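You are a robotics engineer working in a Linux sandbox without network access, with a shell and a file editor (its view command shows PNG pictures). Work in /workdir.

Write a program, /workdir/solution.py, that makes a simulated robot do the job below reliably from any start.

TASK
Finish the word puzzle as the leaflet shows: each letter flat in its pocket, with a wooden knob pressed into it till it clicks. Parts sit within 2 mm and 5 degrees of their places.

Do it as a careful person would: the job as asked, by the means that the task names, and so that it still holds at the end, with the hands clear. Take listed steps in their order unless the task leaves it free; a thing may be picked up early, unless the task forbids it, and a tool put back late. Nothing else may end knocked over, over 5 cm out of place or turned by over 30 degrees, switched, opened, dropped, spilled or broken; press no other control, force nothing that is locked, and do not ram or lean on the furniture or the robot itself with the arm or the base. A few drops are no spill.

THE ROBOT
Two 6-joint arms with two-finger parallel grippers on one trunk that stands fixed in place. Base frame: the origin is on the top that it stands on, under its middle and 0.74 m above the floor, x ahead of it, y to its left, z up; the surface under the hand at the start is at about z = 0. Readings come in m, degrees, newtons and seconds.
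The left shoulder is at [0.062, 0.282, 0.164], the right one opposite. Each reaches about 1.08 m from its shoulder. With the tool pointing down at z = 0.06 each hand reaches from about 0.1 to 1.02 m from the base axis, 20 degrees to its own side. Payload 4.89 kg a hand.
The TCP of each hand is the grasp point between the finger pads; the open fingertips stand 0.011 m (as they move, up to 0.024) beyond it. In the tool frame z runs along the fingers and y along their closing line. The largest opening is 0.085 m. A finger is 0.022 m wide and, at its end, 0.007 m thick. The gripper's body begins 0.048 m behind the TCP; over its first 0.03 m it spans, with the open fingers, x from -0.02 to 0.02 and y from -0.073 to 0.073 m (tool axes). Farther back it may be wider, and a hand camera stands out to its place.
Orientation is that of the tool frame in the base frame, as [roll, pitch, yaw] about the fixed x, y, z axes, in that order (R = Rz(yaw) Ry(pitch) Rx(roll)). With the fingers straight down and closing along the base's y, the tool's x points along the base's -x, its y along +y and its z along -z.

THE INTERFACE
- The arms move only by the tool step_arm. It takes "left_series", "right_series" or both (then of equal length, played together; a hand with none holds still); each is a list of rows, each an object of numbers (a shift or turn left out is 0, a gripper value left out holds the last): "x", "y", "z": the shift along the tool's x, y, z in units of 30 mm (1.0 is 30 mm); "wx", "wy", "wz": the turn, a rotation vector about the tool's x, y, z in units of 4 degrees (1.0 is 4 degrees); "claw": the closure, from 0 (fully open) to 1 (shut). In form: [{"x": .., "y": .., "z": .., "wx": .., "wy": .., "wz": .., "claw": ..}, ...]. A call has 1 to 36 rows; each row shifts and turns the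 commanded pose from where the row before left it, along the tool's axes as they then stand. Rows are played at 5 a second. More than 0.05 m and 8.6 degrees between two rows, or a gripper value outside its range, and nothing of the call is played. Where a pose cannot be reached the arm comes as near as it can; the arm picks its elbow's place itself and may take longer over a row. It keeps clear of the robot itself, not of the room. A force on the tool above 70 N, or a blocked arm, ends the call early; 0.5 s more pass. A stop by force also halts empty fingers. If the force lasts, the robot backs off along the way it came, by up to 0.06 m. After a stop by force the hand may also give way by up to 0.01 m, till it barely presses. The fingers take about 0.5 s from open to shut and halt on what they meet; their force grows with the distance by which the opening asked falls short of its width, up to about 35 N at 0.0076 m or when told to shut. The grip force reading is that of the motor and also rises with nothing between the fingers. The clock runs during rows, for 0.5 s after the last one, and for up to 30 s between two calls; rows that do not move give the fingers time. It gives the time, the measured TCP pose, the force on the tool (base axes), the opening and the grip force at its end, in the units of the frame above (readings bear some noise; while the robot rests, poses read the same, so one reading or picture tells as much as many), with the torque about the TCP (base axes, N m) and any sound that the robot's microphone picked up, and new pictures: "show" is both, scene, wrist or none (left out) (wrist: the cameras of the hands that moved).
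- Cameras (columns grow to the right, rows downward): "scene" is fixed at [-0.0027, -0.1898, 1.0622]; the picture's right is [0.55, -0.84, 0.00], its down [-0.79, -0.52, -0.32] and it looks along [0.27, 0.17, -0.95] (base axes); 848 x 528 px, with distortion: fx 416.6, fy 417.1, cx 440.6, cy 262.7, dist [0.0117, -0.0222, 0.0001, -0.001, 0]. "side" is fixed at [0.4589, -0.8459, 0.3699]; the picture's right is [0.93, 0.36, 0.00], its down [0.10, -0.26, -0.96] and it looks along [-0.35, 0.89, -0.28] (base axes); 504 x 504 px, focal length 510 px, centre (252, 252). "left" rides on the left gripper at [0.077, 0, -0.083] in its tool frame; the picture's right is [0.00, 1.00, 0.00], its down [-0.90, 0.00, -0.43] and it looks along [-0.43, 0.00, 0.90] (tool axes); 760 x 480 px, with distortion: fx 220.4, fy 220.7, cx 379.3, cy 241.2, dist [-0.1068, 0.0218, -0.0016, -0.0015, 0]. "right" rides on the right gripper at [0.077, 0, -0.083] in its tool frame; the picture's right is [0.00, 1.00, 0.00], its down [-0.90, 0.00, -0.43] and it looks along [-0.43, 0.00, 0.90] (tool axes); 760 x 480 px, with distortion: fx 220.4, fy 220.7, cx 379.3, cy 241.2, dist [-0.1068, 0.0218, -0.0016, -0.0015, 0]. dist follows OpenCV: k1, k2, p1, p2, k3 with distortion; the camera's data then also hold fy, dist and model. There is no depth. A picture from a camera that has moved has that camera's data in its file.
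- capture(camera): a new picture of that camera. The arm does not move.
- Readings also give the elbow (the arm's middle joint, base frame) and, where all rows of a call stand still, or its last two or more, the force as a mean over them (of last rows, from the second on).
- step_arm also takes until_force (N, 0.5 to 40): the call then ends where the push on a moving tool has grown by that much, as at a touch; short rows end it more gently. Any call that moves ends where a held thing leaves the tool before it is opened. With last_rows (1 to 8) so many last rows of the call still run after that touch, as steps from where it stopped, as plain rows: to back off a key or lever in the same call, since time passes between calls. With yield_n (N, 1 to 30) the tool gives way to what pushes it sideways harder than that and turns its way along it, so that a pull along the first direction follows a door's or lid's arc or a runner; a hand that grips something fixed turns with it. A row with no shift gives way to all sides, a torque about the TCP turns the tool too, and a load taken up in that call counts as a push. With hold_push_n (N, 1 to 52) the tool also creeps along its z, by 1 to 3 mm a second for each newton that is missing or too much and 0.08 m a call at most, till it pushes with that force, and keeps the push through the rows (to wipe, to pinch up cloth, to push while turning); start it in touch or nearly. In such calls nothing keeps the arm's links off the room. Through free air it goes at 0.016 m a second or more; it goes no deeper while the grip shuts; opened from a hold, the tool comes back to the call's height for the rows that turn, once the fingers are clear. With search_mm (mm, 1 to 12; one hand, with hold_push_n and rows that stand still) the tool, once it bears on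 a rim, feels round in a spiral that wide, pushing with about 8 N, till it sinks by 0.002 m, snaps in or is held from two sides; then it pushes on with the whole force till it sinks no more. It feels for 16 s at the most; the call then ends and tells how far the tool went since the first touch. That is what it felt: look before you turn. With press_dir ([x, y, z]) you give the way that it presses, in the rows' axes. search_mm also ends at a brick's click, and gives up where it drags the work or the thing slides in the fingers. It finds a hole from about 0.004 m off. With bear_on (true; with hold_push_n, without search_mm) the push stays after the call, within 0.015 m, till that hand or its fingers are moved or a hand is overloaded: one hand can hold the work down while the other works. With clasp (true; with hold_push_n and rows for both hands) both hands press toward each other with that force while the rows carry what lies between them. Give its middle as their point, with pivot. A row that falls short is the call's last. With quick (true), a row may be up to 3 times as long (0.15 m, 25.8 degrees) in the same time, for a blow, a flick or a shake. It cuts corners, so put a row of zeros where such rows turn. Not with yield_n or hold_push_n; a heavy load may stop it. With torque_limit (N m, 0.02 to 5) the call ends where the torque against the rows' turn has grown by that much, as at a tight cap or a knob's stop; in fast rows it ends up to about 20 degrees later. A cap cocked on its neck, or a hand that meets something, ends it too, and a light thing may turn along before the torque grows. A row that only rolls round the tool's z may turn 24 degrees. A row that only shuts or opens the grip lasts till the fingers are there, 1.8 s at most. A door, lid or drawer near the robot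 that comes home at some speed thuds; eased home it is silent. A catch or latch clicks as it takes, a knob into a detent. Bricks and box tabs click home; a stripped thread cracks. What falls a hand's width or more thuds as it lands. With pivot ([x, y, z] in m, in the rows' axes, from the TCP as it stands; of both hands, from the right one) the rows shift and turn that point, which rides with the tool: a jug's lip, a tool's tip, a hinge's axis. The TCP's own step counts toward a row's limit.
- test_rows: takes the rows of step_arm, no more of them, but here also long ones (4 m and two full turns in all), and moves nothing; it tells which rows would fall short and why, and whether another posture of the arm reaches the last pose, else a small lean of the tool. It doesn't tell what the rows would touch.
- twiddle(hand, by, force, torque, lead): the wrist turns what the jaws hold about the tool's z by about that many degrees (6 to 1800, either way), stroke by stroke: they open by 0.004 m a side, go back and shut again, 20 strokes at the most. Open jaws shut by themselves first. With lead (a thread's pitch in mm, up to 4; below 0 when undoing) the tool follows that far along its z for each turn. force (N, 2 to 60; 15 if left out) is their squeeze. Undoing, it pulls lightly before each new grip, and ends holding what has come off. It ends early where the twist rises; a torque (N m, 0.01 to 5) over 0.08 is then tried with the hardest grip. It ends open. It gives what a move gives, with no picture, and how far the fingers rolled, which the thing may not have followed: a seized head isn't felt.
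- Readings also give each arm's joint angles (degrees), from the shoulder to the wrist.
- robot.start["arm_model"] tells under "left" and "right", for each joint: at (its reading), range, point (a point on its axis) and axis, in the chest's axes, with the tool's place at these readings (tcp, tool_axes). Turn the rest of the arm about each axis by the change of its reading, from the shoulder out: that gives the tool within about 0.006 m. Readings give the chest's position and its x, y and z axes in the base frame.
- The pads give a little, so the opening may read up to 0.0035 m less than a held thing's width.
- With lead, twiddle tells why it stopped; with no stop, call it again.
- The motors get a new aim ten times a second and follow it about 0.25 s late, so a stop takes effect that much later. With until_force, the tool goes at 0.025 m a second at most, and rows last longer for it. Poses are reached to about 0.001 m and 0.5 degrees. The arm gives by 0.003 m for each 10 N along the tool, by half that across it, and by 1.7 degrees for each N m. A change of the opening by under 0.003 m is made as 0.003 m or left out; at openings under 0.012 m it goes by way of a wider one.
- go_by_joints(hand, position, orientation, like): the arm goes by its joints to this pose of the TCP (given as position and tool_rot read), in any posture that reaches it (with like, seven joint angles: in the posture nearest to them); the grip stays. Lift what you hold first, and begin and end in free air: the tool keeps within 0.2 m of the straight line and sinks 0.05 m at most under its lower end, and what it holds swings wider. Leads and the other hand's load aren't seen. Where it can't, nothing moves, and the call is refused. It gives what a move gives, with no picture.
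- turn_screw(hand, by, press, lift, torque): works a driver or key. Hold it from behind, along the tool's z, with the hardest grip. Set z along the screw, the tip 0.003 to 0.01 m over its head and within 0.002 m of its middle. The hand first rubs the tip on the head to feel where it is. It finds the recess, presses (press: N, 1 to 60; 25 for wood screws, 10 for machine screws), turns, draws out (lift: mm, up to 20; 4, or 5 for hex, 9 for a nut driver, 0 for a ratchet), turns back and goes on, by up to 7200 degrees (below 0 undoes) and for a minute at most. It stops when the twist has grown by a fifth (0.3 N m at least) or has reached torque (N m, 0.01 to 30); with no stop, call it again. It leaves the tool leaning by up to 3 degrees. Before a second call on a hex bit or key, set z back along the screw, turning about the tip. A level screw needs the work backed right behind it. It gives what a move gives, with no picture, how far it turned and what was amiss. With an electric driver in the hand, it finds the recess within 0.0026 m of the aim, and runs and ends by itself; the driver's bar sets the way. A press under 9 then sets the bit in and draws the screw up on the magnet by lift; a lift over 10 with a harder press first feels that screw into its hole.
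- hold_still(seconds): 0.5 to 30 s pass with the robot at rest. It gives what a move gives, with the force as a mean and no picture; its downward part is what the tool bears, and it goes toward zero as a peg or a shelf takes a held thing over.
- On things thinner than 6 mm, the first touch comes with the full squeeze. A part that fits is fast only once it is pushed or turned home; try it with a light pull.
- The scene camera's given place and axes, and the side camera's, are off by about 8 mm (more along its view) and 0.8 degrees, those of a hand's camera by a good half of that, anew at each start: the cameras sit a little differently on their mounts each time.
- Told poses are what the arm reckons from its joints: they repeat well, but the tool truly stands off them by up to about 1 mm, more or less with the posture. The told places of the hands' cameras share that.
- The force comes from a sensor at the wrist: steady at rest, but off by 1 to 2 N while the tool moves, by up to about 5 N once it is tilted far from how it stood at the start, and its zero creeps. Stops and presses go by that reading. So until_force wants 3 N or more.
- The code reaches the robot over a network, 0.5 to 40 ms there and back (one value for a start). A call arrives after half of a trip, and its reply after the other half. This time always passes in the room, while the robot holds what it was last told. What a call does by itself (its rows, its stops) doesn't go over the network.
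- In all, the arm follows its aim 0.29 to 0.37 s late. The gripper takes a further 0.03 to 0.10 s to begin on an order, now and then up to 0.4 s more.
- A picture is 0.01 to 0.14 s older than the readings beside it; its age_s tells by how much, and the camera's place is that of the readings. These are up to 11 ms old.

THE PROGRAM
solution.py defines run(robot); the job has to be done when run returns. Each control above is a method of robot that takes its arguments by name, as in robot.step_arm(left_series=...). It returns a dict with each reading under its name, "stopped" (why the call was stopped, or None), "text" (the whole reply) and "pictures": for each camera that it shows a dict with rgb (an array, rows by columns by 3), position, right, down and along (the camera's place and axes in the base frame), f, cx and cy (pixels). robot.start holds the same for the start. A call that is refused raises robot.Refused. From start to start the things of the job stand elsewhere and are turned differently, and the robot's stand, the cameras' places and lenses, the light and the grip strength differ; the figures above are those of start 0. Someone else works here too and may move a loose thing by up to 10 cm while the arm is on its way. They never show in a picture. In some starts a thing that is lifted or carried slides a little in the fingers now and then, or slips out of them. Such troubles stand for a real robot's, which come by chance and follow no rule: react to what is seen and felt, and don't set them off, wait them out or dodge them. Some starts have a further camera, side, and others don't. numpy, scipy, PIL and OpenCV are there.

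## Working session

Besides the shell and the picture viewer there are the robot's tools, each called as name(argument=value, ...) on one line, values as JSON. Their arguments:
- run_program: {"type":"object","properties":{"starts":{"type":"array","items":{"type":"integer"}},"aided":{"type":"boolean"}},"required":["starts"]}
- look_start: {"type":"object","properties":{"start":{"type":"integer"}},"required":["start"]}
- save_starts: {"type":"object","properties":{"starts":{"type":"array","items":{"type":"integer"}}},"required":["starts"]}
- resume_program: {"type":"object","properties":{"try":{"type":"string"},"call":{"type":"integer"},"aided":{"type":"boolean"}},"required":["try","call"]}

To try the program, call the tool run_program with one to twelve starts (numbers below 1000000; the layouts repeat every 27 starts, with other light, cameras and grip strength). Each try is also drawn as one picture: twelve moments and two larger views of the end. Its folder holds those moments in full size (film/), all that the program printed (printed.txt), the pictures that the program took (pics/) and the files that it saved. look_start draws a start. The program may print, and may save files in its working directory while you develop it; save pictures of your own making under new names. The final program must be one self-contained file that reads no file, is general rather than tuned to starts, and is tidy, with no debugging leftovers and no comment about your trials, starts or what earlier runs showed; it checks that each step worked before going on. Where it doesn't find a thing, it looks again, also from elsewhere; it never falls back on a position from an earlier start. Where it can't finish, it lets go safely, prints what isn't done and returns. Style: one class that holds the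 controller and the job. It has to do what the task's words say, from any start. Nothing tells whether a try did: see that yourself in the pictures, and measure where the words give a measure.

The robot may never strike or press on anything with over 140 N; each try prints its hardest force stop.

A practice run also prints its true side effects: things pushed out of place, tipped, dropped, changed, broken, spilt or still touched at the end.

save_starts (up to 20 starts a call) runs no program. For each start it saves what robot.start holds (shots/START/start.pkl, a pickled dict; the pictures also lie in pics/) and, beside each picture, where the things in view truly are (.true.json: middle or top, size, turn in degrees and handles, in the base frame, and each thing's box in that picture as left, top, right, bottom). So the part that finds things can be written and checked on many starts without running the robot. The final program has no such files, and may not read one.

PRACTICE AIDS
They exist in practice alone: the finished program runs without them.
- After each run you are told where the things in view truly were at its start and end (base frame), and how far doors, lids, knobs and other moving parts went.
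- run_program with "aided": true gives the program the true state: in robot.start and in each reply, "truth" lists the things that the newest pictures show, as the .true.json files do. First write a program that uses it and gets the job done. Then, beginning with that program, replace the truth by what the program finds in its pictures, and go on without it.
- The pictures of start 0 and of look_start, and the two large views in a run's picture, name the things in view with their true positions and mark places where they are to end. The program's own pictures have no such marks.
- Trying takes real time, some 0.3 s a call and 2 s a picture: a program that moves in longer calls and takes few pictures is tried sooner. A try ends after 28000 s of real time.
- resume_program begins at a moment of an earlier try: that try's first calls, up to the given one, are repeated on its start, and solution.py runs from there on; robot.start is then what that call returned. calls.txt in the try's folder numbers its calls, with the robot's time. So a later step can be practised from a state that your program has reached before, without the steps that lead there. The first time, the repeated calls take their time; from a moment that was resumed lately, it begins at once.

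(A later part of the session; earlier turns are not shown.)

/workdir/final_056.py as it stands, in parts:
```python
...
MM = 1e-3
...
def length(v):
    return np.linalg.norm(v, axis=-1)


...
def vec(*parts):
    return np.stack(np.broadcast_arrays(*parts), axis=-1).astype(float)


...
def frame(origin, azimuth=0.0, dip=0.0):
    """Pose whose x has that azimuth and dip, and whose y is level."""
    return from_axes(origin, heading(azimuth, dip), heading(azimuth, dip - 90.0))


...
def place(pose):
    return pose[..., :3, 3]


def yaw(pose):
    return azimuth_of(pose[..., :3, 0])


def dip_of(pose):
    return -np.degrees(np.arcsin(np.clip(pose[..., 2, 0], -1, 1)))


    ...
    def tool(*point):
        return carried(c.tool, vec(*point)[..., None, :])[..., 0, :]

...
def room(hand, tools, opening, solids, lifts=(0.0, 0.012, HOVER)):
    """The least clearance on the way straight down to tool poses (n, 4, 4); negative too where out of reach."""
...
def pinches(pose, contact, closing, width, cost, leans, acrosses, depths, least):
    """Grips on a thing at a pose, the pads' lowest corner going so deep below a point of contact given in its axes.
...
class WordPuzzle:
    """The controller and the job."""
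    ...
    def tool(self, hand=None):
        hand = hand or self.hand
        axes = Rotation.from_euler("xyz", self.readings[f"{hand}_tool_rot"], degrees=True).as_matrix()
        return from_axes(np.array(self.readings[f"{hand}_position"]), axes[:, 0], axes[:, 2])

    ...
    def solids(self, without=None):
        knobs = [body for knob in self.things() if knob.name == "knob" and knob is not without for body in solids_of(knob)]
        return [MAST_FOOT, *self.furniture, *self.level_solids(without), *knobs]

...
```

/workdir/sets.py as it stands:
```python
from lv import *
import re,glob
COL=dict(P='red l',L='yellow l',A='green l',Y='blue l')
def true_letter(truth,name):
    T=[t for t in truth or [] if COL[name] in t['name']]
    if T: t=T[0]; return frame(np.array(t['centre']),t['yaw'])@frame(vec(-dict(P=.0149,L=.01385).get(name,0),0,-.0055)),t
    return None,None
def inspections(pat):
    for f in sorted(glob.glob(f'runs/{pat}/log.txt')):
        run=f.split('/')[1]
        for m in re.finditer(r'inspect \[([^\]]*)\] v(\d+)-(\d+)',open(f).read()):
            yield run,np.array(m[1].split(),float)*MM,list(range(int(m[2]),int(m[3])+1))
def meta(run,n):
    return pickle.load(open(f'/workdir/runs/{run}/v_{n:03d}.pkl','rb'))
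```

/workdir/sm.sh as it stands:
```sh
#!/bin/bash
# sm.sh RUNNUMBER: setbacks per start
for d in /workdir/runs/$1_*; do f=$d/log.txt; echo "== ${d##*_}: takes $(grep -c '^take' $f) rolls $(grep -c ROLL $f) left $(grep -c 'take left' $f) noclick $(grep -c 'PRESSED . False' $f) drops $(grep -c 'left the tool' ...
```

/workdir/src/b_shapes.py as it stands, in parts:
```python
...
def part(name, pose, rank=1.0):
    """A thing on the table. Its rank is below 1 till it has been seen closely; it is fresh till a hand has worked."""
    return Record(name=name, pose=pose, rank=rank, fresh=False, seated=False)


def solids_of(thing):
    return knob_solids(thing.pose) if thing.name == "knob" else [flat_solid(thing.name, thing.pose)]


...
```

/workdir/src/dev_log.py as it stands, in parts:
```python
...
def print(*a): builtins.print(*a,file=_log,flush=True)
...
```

```bash
cd /workdir; cmp solution.py final_056.py && echo "solution.py is final_056"; cat x21.py; cut -c1-200 runs/043_start172/log.txt | head -40; cut -c1-300 runs/043_start172/printed.txt | head; wc -l runs/043_start172/calls.txt; grep -n "^import base64" -A1 runs/043_start172/solution.py | cut -c1-60; grep -o "c.n=[0-9]*" runs/043_start172/solution.py
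```

```text
solution.py is final_056
def experiment(c):
    foot=vec(.06,.42,0)
    def ok(t):
        rows=c.rows_along([t],4.0)
        tw=to_twist(inverse(c.aim['right'])@t)
        r=c.robot.test_rows(right_series=rows); return r['text']
    first=True
    for b in (-32,0,-70):
      for az,lean in ((180,52),(180,40),(180,20),(0,-40),(0,-20),(180,0),(0,0),(90,0)):
        def T(d): return tool_frame(foot+d*heading(b)+.022*UP,b+az,lean)
        if np.isnan(joints_for('right',T(.16))[0]): continue
        c.opening['right']=.024
        if not c.travel(joints_for('right',shifted(T(.17),.06*UP))): continue
        res=[]
        for d in np.arange(.135,.074,-.005):
            t=ok(T(d)); 
            if first: print(t[:300]); first=False
            m=clearance('right',joints_for('right',T(d))[None],.024,[],c.joints('left'))[0]
            if 'short' in t and 'no row' not in t.lower() and 'none' not in t.lower(): res=(d*1e3,m*1e3,t[:200]); break
        print(b,az,lean,res)
every row is in reach
-32 180 52 (np.float64(104.99999999999999), np.float64(-5.533415283812772), "right hand would fall short: row 1 (row 1: the arm would meet the robot's body; short by 0.029 m and 0.0 degrees; no clear 
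-32 180 40 (np.float64(104.99999999999999), np.float64(-19.39360902523076), "right hand would fall short: row 1 (row 1: the arm would meet the robot's body; short by 0.006 m and 0.0 degrees; no clear 
-32 180 20 (np.float64(130.0), np.float64(-36.90490143184587), 'right hand would fall short: row 1 (row 1: the arm would meet the other arm; short by 0.009 m and 0.0 degrees; no clear posture reaches 
-32 0 -40 (np.float64(104.99999999999999), np.float64(-5.533415283813868), "right hand would fall short: row 1 (row 1: the arm would meet the robot's body; short by 0.004 m and 0.0 degrees; no clear p
-32 0 -20 (np.float64(104.99999999999999), np.float64(-18.20003293542353), "right hand would fall short: row 1 (row 1: the arm would meet the robot's body; short by 0.007 m and 0.0 degrees; no clear p
    ASTRAY [ 0.3  0.2  0.4  0.3  0.9 -9.7] [ 68.8  43.1  69.5 112.4  89.1  91.1]
    travel failed [ 69.   43.   69.6 112.6  90.  101. ]
-32 0 0 (np.float64(130.0), np.float64(-24.00000000002398), 'right hand would fall short: row 1 (row 1: the arm would meet the other arm; short by 0.008 m and 0.0 degrees; no clear posture reaches the
-32 90 0 (np.float64(135.0), np.float64(-24.800000000023505), "right hand would fall short: row 1 (row 1: the arm would meet the robot's body; short by 0.025 m and 0.0 degrees; no clear posture reache
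0 180 40 (np.float64(104.99999999999999), np.float64(-20.697579366205026), "right hand would fall short: row 1 (row 1: the arm would meet the robot's body; short by 0.03 m and 0.0 degrees; no clear po
0 180 20 (np.float64(135.0), np.float64(-31.904901431790137), 'right hand would fall short: row 1 (row 1: the arm would meet the other arm; short by 0.016 m and 0.0 degrees; no clear posture reaches t
0 0 -40 (np.float64(104.99999999999999), np.float64(-5.533415283741981), "right hand would fall short: row 1 (row 1: the arm would meet the robot's body; short by 0.019 m and 0.0 degrees; no clear pos
0 0 -20 (np.float64(104.99999999999999), np.float64(-18.200032935367602), "right hand would fall short: row 1 (row 1: the arm would meet the robot's body; short by 0.012 m and 0.0 degrees; no clear po
    ASTRAY [  0.4  -0.1   0.4  -0.3   1.9 -19.8] [69.1 58.2 41.1 98.6 88.2 49.2]
    travel failed [69.6 57.9 41.8 99.7 90.  69.6]
0 0 0 (np.float64(135.0), np.float64(-18.99999999996877), "right hand would fall short: row 1 (row 1: the arm would meet the robot's body; short by 0.017 m and 0.0 degrees; no clear posture reaches th
0 90 0 (np.float64(135.0), np.float64(-24.799999999968797), "right hand would fall short: row 1 (row 1: the arm would meet the robot's body; short by 0.027 m and 0.0 degrees; no clear posture reaches 
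-70 180 52 (np.float64(109.99999999999999), np.float64(-0.6862762063634189), "right hand would fall short: row 1 (row 1: the arm would meet the robot's body; short by 0.026 m and 0.0 degrees; another 
-70 180 40 (np.float64(104.99999999999999), np.float64(-19.393609025291575), "right hand would fall short: row 1 (row 1: the arm would meet the robot's body; short by 0.014 m and 0.0 degrees; no clear
-70 180 20 (np.float64(130.0), np.float64(-36.90490143190847), 'right hand would fall short: row 1 (row 1: the arm would meet the other arm; short by 0.006 m and 0.0 degrees; no clear posture reaches 
-70 0 -40 (np.float64(104.99999999999999), np.float64(-5.533415283873196), "right hand would fall short: row 1 (row 1: the arm would meet the robot's body; short by 0.014 m and 0.0 degrees; no clear p
-70 0 -20 (np.float64(104.99999999999999), np.float64(-18.20003293548398), "right hand would fall short: row 1 (row 1: the arm would meet the robot's body; short by 0.01 m and 0.0 degrees; no clear po
-70 180 0 (np.float64(135.0), np.float64(-69.00000000008238), 'right hand would fall short: row 1 (row 1: the arm would meet the other arm; short by 0.067 m and 0.0 degrees; no clear posture reaches t
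-70 0 0 (np.float64(125.0), np.float64(-29.000000000082856), 'right hand would fall short: row 1 (row 1: the arm would meet the other arm; short by 0.011 m and 0.0 degrees; no clear posture reaches th
-70 90 0 (np.float64(135.0), np.float64(-24.800000000082388), "right hand would fall short: row 1 (row 1: the arm would meet the robot's body; short by 0.026 m and 0.0 degrees; no clear posture reache
done PLA t 644.4 pics 78
466 runs/043_start172/calls.txt
1872:import base64,zlib
1873-_S=pickle.loads(zlib.decompress(base64.b64decode(b'eJzN
c.n=77
```

```bash
cd /workdir; grep -n "PEG_\|HEAD_\|^KNOB\|LYING_DIP" src/b_shapes.py | head -12 | cut -c1-150
cat > u74.py <<'E'
from sets import *
import lv
G=lv.__dict__
d=meta('041_start172',76)
w=WordPuzzle.__new__(WordPuzzle); w.hand='right'; w.cameras={'right':d['camera']}; w.flats=d['flats']; w.knobs=[]; w.fixed=d['fixed']; w.furniture=d['furniture']
O=w.solids()
for nm,p in (('172',frame(vec(135.9,391.4,7.9)*MM,-32.8,6.9)),('227',frame(vec(110,358,7.9)*MM,-25,6.9))):
    k=part('knob',p)
    for x,wd in ((12,12),(15,12),(20,5.4),(21.5,5.4)):
      for cl in (90,70,110):
        g=pinches(p,vec(x,0,0),yaw(p)+cl,wd,0,[20,-20,30,-30,40,-40,46,-46,52,-52,58,-58],[0,4,-4,7.5,-7.5],[6,4,2.5,1.5,.8],.7)
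        s=np.minimum(room('right',g.tool,g.opening,O+solids_of(k)),room('right',g.tool,g.width,O,[0.]))
        r=length((place(g.tool)-[.06,.42,0])[:,:2]); i=np.argmax(s)
        print(nm,x,cl,'n',(s>0).sum(),'best %.1f lean %.0f r %.0f open %.1f'%(s[i]*1e3,-dip_of(g.tool[i]),r[i]*1e3,g.opening[i]*1e3),place(g.held[i])*1e3,'leans',sorted(set(np.round(-dip_of(g.tool[s>0])).astype(int).tolist())))
E
python u74.py
```

```text
31:KNOB_PROFILE = [np.array(rings) * MM for rings in (
34:HEAD_RADIUS = 7.5 * MM
35:PEG_TIP = 23 * MM
36:PEG_ROOT = 17.2 * MM
37:HEAD_TOP = 5 * MM
38:LYING_DIP = 7.0
39:KNOB_RINGS = [np.concatenate([vec(x, *(r * heading(np.arange(0, 360, 15))[:, :2].T)) for x, r in rings])
41:KNOB_POINTS = np.concatenate([vec(x, *(r * heading(np.arange(0, 360, 30))[:, :2].T)) for x, r in np.array(
147:    peg = carried(knob.pose, vec([PEG_TIP], 0, 0))[0]
172 12 90 n 0 best -8.1 lean 52 r 106 open 16.0 [ 0.97  0.   30.98] leans []
172 12 70 n 0 best -10.9 lean 58 r 106 open 16.0 [-0.35 -4.07 31.28] leans []
172 12 110 n 0 best -5.5 lean 58 r 108 open 16.0 [-0.35  4.07 31.28] leans []
172 15 90 n 0 best -5.1 lean 52 r 109 open 16.0 [ 3.09  0.   33.11] leans []
172 15 70 n 0 best -7.9 lean 58 r 109 open 16.0 [ 1.44 -5.09 33.46] leans []
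172 15 110 n 0 best -2.7 lean 58 r 111 open 16.0 [ 1.44  5.09 33.46] leans []
172 20 90 n 0 best -2.3 lean 46 r 111 open 9.4 [ 8.02 -0.   34.91] leans []
172 20 70 n 0 best -2.3 lean 58 r 114 open 12.4 [ 4.42 -6.79 37.03] leans []
172 20 110 n 1 best 0.0 lean 58 r 115 open 17.4 [ 4.42  6.79 37.03] leans [58]
172 21.5 90 n 0 best -0.9 lean 46 r 113 open 12.4 [ 9.18 -0.   35.86] leans []
172 21.5 70 n 0 best -1.2 lean 58 r 115 open 12.4 [ 5.32 -7.3  38.13] leans []
172 21.5 110 n 2 best 0.5 lean 58 r 117 open 17.4 [ 5.32  7.3  38.13] leans [58]
227 12 90 n 0 best -10.9 lean 58 r 105 open 16.0 [ 0.04  0.   31.89] leans []
227 12 70 n 0 best -6.6 lean 58 r 106 open 24.0 [-0.35 -4.07 31.28] leans []
227 12 110 n 0 best -16.7 lean 58 r 102 open 16.0 [-0.35  4.07 31.28] leans []
227 15 90 n 0 best -8.0 lean 58 r 107 open 16.0 [ 1.92  0.   34.22] leans []
227 15 70 n 0 best -3.7 lean 58 r 108 open 24.0 [ 1.44 -5.09 33.46] leans []
227 15 110 n 0 best -13.8 lean 58 r 105 open 16.0 [ 1.44  5.09 33.46] leans []
227 20 90 n 0 best -2.5 lean 58 r 112 open 9.4 [ 5.06 -0.   38.05] leans []
227 20 70 n 0 best -0.2 lean 58 r 113 open 17.4 [ 4.42 -6.79 37.03] leans []
227 20 110 n 0 best -7.6 lean 58 r 110 open 9.4 [ 4.42  6.79 37.03] leans []
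227 21.5 90 n 0 best -1.0 lean 58 r 114 open 9.4 [ 6.   -0.   39.22] leans []
227 21.5 70 n 2 best 0.5 lean 58 r 114 open 17.4 [ 5.32 -7.3  38.13] leans [58]
227 21.5 110 n 0 best -7.7 lean 52 r 109 open 9.4 [ 6.88  7.3  36.63] leans []
```

```bash
cd /workdir && cmp solution.py final_056.py && echo SAME && wc -l solution.py && python -m py_compile solution.py && echo COMPILES && grep -n "^class \|^def run\|^import\|^from" solution.py && echo "--- leftovers:" && grep -n -i "open(\|truth\|pickle\|imwrite\|imread\|np\.load\|np\.save\|debug\|TODO\|trial\|earlier run" solution.py; echo "--- prints:"; grep -n "print(" solution.py; ls -d runs/05[3-9]* | tail -15
```

```text
SAME
1812 solution.py
COMPILES
2:import itertools
3:from types import SimpleNamespace as Record
5:import cv2
6:import numpy as np
7:from scipy.spatial.transform import Rotation
1105:class WordPuzzle:
1811:def run(robot):
--- leftovers:
1378:        if all(length((spot - middle(knob))[:2]) > 0.02 for knob in self.knobs) and self.in_the_open(spot):
1381:    def in_the_open(self, point):
1417:                 if self.in_the_open(middle(part("knob", pose)))]
--- prints:
1792:                print(f"Setback at the {name}: {setback}.")
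1807:            print(f"Not finished, as {trouble}. Still to do: {', '.join(self.to_do)}.")
runs/055_start211
runs/055_start213
runs/055_start215
runs/056_start223
runs/056_start224
runs/056_start225
runs/056_start226
runs/056_start227
runs/056_start228
runs/056_start229
runs/056_start230
runs/056_start231
runs/056_start232
runs/056_start233
runs/056_start234
```

```bash
cd /workdir && ./sm.sh 056 2>&1 | head -120
```

```text
grep: /workdir/runs/056_start223/log.txt: No such file or directory
grep: /workdir/runs/056_start223/log.txt: No such file or directory
grep: /workdir/runs/056_start223/log.txt: No such file or directory
grep: /workdir/runs/056_start223/log.txt: No such file or directory
grep: /workdir/runs/056_start223/log.txt: No such file or directory
grep: /workdir/runs/056_start223/log.txt: No such file or directory
grep: /workdir/runs/056_start223/log.txt: No such file or directory
grep: /workdir/runs/056_start223/log.txt: No such file or directory
grep: /workdir/runs/056_start223/log.txt: No such file or directory
== start223: takes  rolls  left  noclick  drops  scans  tf  pecks  lay 
grep: /workdir/runs/056_start223/log.txt: No such file or directory
grep: /workdir/runs/056_start224/log.txt: No such file or directory
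grep: /workdir/runs/056_start224/log.txt: No such file or directory
grep: /workdir/runs/056_start224/log.txt: No such file or directory
grep: /workdir/runs/056_start224/log.txt: No such file or directory
grep: /workdir/runs/056_start224/log.txt: No such file or directory
grep: /workdir/runs/056_start224/log.txt: No such file or directory
grep: /workdir/runs/056_start224/log.txt: No such file or directory
grep: /workdir/runs/056_start224/log.txt: No such file or directory
grep: /workdir/runs/056_start224/log.txt: No such file or directory
== start224: takes  rolls  left  noclick  drops  scans  tf  pecks  lay 
grep: /workdir/runs/056_start224/log.txt: No such file or directory
grep: /workdir/runs/056_start225/log.txt: No such file or directory
grep: /workdir/runs/056_start225/log.txt: No such file or directory
grep: /workdir/runs/056_start225/log.txt: No such file or directory
grep: /workdir/runs/056_start225/log.txt: No such file or directory
grep: /workdir/runs/056_start225/log.txt: No such file or directory
grep: /workdir/runs/056_start225/log.txt: No such file or directory
grep: /workdir/runs/056_start225/log.txt: No such file or directory
grep: /workdir/runs/056_start225/log.txt: No such file or directory
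grep: /workdir/runs/056_start225/log.txt: No such file or directory
== start225: takes  rolls  left  noclick  drops  scans  tf  pecks  lay 
grep: /workdir/runs/056_start225/log.txt: No such file or directory
grep: /workdir/runs/056_start226/log.txt: No such file or directory
grep: /workdir/runs/056_start226/log.txt: No such file or directory
grep: /workdir/runs/056_start226/log.txt: No such file or directory
grep: /workdir/runs/056_start226/log.txt: No such file or directory
grep: /workdir/runs/056_start226/log.txt: No such file or directory
grep: /workdir/runs/056_start226/log.txt: No such file or directory
grep: /workdir/runs/056_start226/log.txt: No such file or directory
grep: /workdir/runs/056_start226/log.txt: No such file or directory
grep: /workdir/runs/056_start226/log.txt: No such file or directory
== start226: takes  rolls  left  noclick  drops  scans  tf  pecks  lay 
grep: /workdir/runs/056_start226/log.txt: No such file or directory
grep: /workdir/runs/056_start227/log.txt: No such file or directory
grep: /workdir/runs/056_start227/log.txt: No such file or directory
grep: /workdir/runs/056_start227/log.txt: No such file or directory
grep: /workdir/runs/056_start227/log.txt: No such file or directory
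grep: /workdir/runs/056_start227/log.txt: No such file or directory
grep: /workdir/runs/056_start227/log.txt: No such file or directory
grep: /workdir/runs/056_start227/log.txt: No such file or directory
grep: /workdir/runs/056_start227/log.txt: No such file or directory
grep: /workdir/runs/056_start227/log.txt: No such file or directory
== start227: takes  rolls  left  noclick  drops  scans  tf  pecks  lay 
grep: /workdir/runs/056_start227/log.txt: No such file or directory
grep: /workdir/runs/056_start228/log.txt: No such file or directory
grep: /workdir/runs/056_start228/log.txt: No such file or directory
grep: /workdir/runs/056_start228/log.txt: No such file or directory
grep: /workdir/runs/056_start228/log.txt: No such file or directory
grep: /workdir/runs/056_start228/log.txt: No such file or directory
grep: /workdir/runs/056_start228/log.txt: No such file or directory
grep: /workdir/runs/056_start228/log.txt: No such file or directory
grep: /workdir/runs/056_start228/log.txt: No such file or directory
grep: /workdir/runs/056_start228/log.txt: No such file or directory
== start228: takes  rolls  left  noclick  drops  scans  tf  pecks  lay 
grep: /workdir/runs/056_start228/log.txt: No such file or directory
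grep: /workdir/runs/056_start229/log.txt: No such file or directory
grep: /workdir/runs/056_start229/log.txt: No such file or directory
grep: /workdir/runs/056_start229/log.txt: No such file or directory
grep: /workdir/runs/056_start229/log.txt: No such file or directory
grep: /workdir/runs/056_start229/log.txt: No such file or directory
grep: /workdir/runs/056_start229/log.txt: No such file or directory
grep: /workdir/runs/056_start229/log.txt: No such file or directory
grep: /workdir/runs/056_start229/log.txt: No such file or directory
grep: /workdir/runs/056_start229/log.txt: No such file or directory
== start229: takes  rolls  left  noclick  drops  scans  tf  pecks  lay 
grep: /workdir/runs/056_start229/log.txt: No such file or directory
grep: /workdir/runs/056_start230/log.txt: No such file or directory
grep: /workdir/runs/056_start230/log.txt: No such file or directory
grep: /workdir/runs/056_start230/log.txt: No such file or directory
grep: /workdir/runs/056_start230/log.txt: No such file or directory
grep: /workdir/runs/056_start230/log.txt: No such file or directory
grep: /workdir/runs/056_start230/log.txt: No such file or directory
grep: /workdir/runs/056_start230/log.txt: No such file or directory
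grep: /workdir/runs/056_start230/log.txt: No such file or directory
grep: /workdir/runs/056_start230/log.txt: No such file or directory
== start230: takes  rolls  left  noclick  drops  scans  tf  pecks  lay 
grep: /workdir/runs/056_start230/log.txt: No such file or directory
grep: /workdir/runs/056_start231/log.txt: No such file or directory
grep: /workdir/runs/056_start231/log.txt: No such file or directory
grep: /workdir/runs/056_start231/log.txt: No such file or directory
grep: /workdir/runs/056_start231/log.txt: No such file or directory
grep: /workdir/runs/056_start231/log.txt: No such file or directory
grep: /workdir/runs/056_start231/log.txt: No such file or directory
grep: /workdir/runs/056_start231/log.txt: No such file or directory
grep: /workdir/runs/056_start231/log.txt: No such file or directory
grep: /workdir/runs/056_start231/log.txt: No such file or directory
== start231: takes  rolls  left  noclick  drops  scans  tf  pecks  lay 
grep: /workdir/runs/056_start231/log.txt: No such file or directory
grep: /workdir/runs/056_start232/log.txt: No such file or directory
grep: /workdir/runs/056_start232/log.txt: No such file or directory
grep: /workdir/runs/056_start232/log.txt: No such file or directory
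grep: /workdir/runs/056_start232/log.txt: No such file or directory
grep: /workdir/runs/056_start232/log.txt: No such file or directory
grep: /workdir/runs/056_start232/log.txt: No such file or directory
grep: /workdir/runs/056_start232/log.txt: No such file or directory
grep: /workdir/runs/056_start232/log.txt: No such file or directory
grep: /workdir/runs/056_start232/log.txt: No such file or directory
== start232: takes  rolls  left  noclick  drops  scans  tf  pecks  lay 
grep: /workdir/runs/056_start232/log.txt: No such file or directory
grep: /workdir/runs/056_start233/log.txt: No such file or directory
grep: /workdir/runs/056_start233/log.txt: No such file or directory
grep: /workdir/runs/056_start233/log.txt: No such file or directory
grep: /workdir/runs/056_start233/log.txt: No such file or directory
grep: /workdir/runs/056_start233/log.txt: No such file or directory
grep: /workdir/runs/056_start233/log.txt: No such file or directory
grep: /workdir/runs/056_start233/log.txt: No such file or directory
grep: /workdir/runs/056_start233/log.txt: No such file or directory
grep: /workdir/runs/056_start233/log.txt: No such file or directory
== start233: takes  rolls  left  noclick  drops  scans  tf  pecks  lay 
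```

```bash
cd /workdir && for d in runs/056_start*; do echo "== $d"; cat $d/printed.txt | cut -c1-260 | head -14; done; ls runs/056_start227 runs/056_start227/film
```

```text
== runs/056_start223
== runs/056_start224
Setback at the P: a part has slipped out.
Setback at the L: a part has slipped out.
Setback at the Y: the Y does not go into its pocket.
== runs/056_start225
== runs/056_start226
Setback at the L: the hand was held up on its way down.
Setback at the L: the fingers came down on something.
Setback at the L: a part has slipped out.
== runs/056_start227
Setback at the P: a part has slipped out.
Setback at the L: the grip is not the one planned.
Setback at the L: no grip can be had on a part.
Setback at the L: the hand was held up on its way down.
Setback at the A: no grip can be had on a part.
Setback at the Y: no grip can be had on a part.
Setback at the Y: no grip can be had on a part.
Setback at the Y: no grip can be had on a part.
Setback at the Y: no grip can be had on a part.
Setback at the Y: no grip can be had on a part.
Setback at the Y: no grip can be had on a part.
Setback at the Y: no grip can be had on a part.
Setback at the Y: no grip can be had on a part.
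Setback at the Y: no grip can be had on a part.
== runs/056_start228
== runs/056_start229
== runs/056_start230
Setback at the P: a part has slipped out.
Setback at the L: a part has slipped out.
Setback at the Y: a part has slipped out.
== runs/056_start231
Setback at the Y: a part has slipped out.
== runs/056_start232
Setback at the Y: the grip is not the one planned.
== runs/056_start233
== runs/056_start234
Setback at the L: a part has slipped out.
Setback at the L: a part has slipped out.
Setback at the Y: a part has slipped out.
Setback at the Y: a part has slipped out.
Setback at the Y: a part has slipped out.
Setback at the Y: a part has slipped out.
runs/056_start227:
calls.txt
film
film.png
pics
printed.txt
solution.py

runs/056_start227/film:
00_0s.png
01_30s.png
02_76s.png
03_99s.png
04_154s.png
05_195s.png
06_285s.png
07_356s.png
08_494s.png
09_613s.png
10_802s.png
11_877s.png
```

View /workdir/runs/056_start227/film.png

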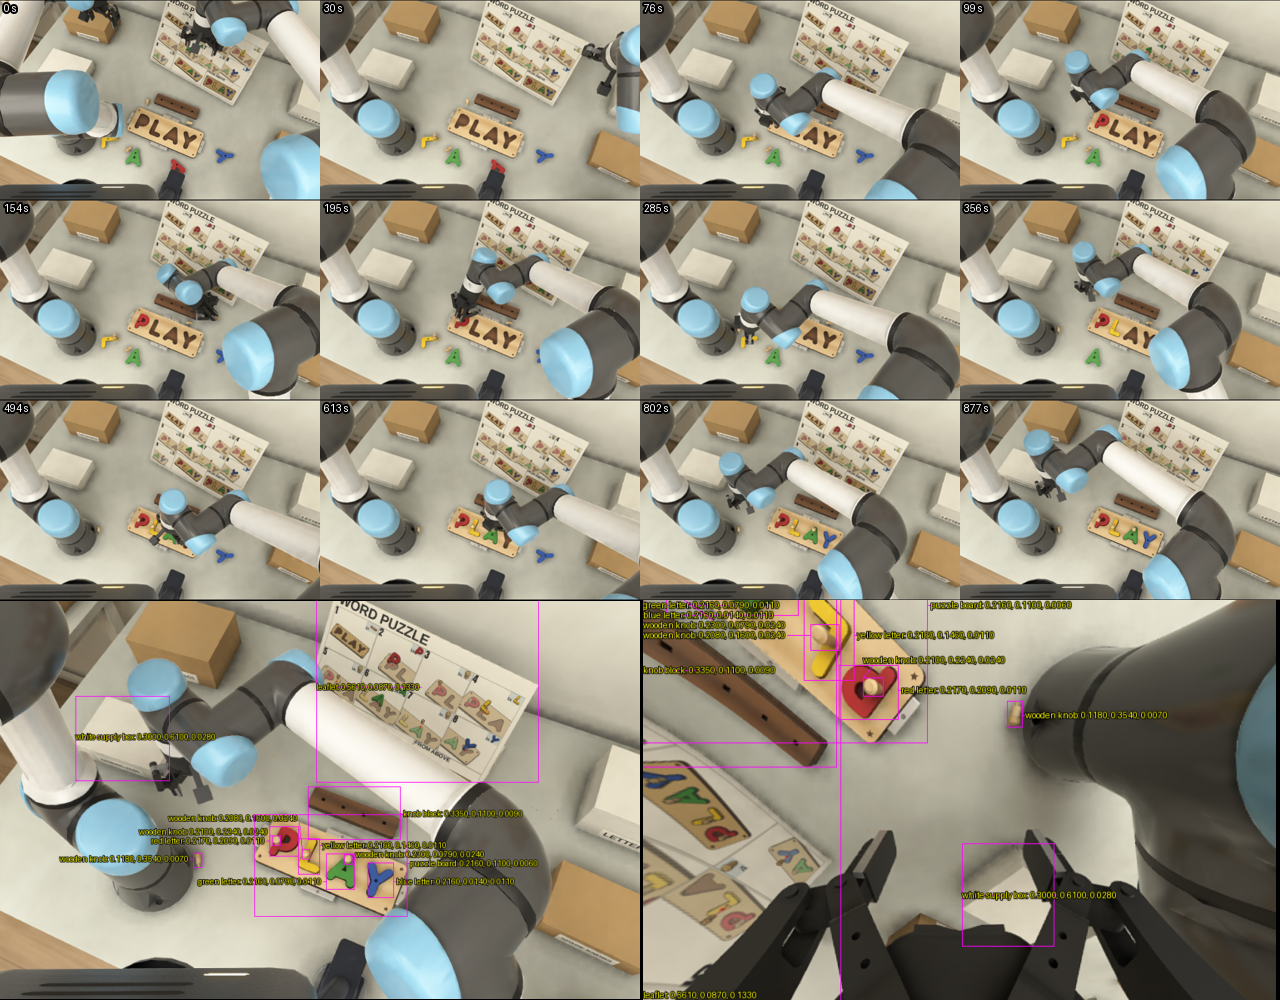

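```bash
cd /workdir && tail -4 runs/056_start227/printed.txt; cmp runs/056_start227/solution.py solution.py && echo "same as tried"
```

```text
Setback at the Y: no grip can be had on a part.
Setback at the Y: no grip can be had on a part.
Setback at the Y: no grip can be had on a part.
Not finished, as there were too many setbacks. Still to do: Y.
same as tried
```

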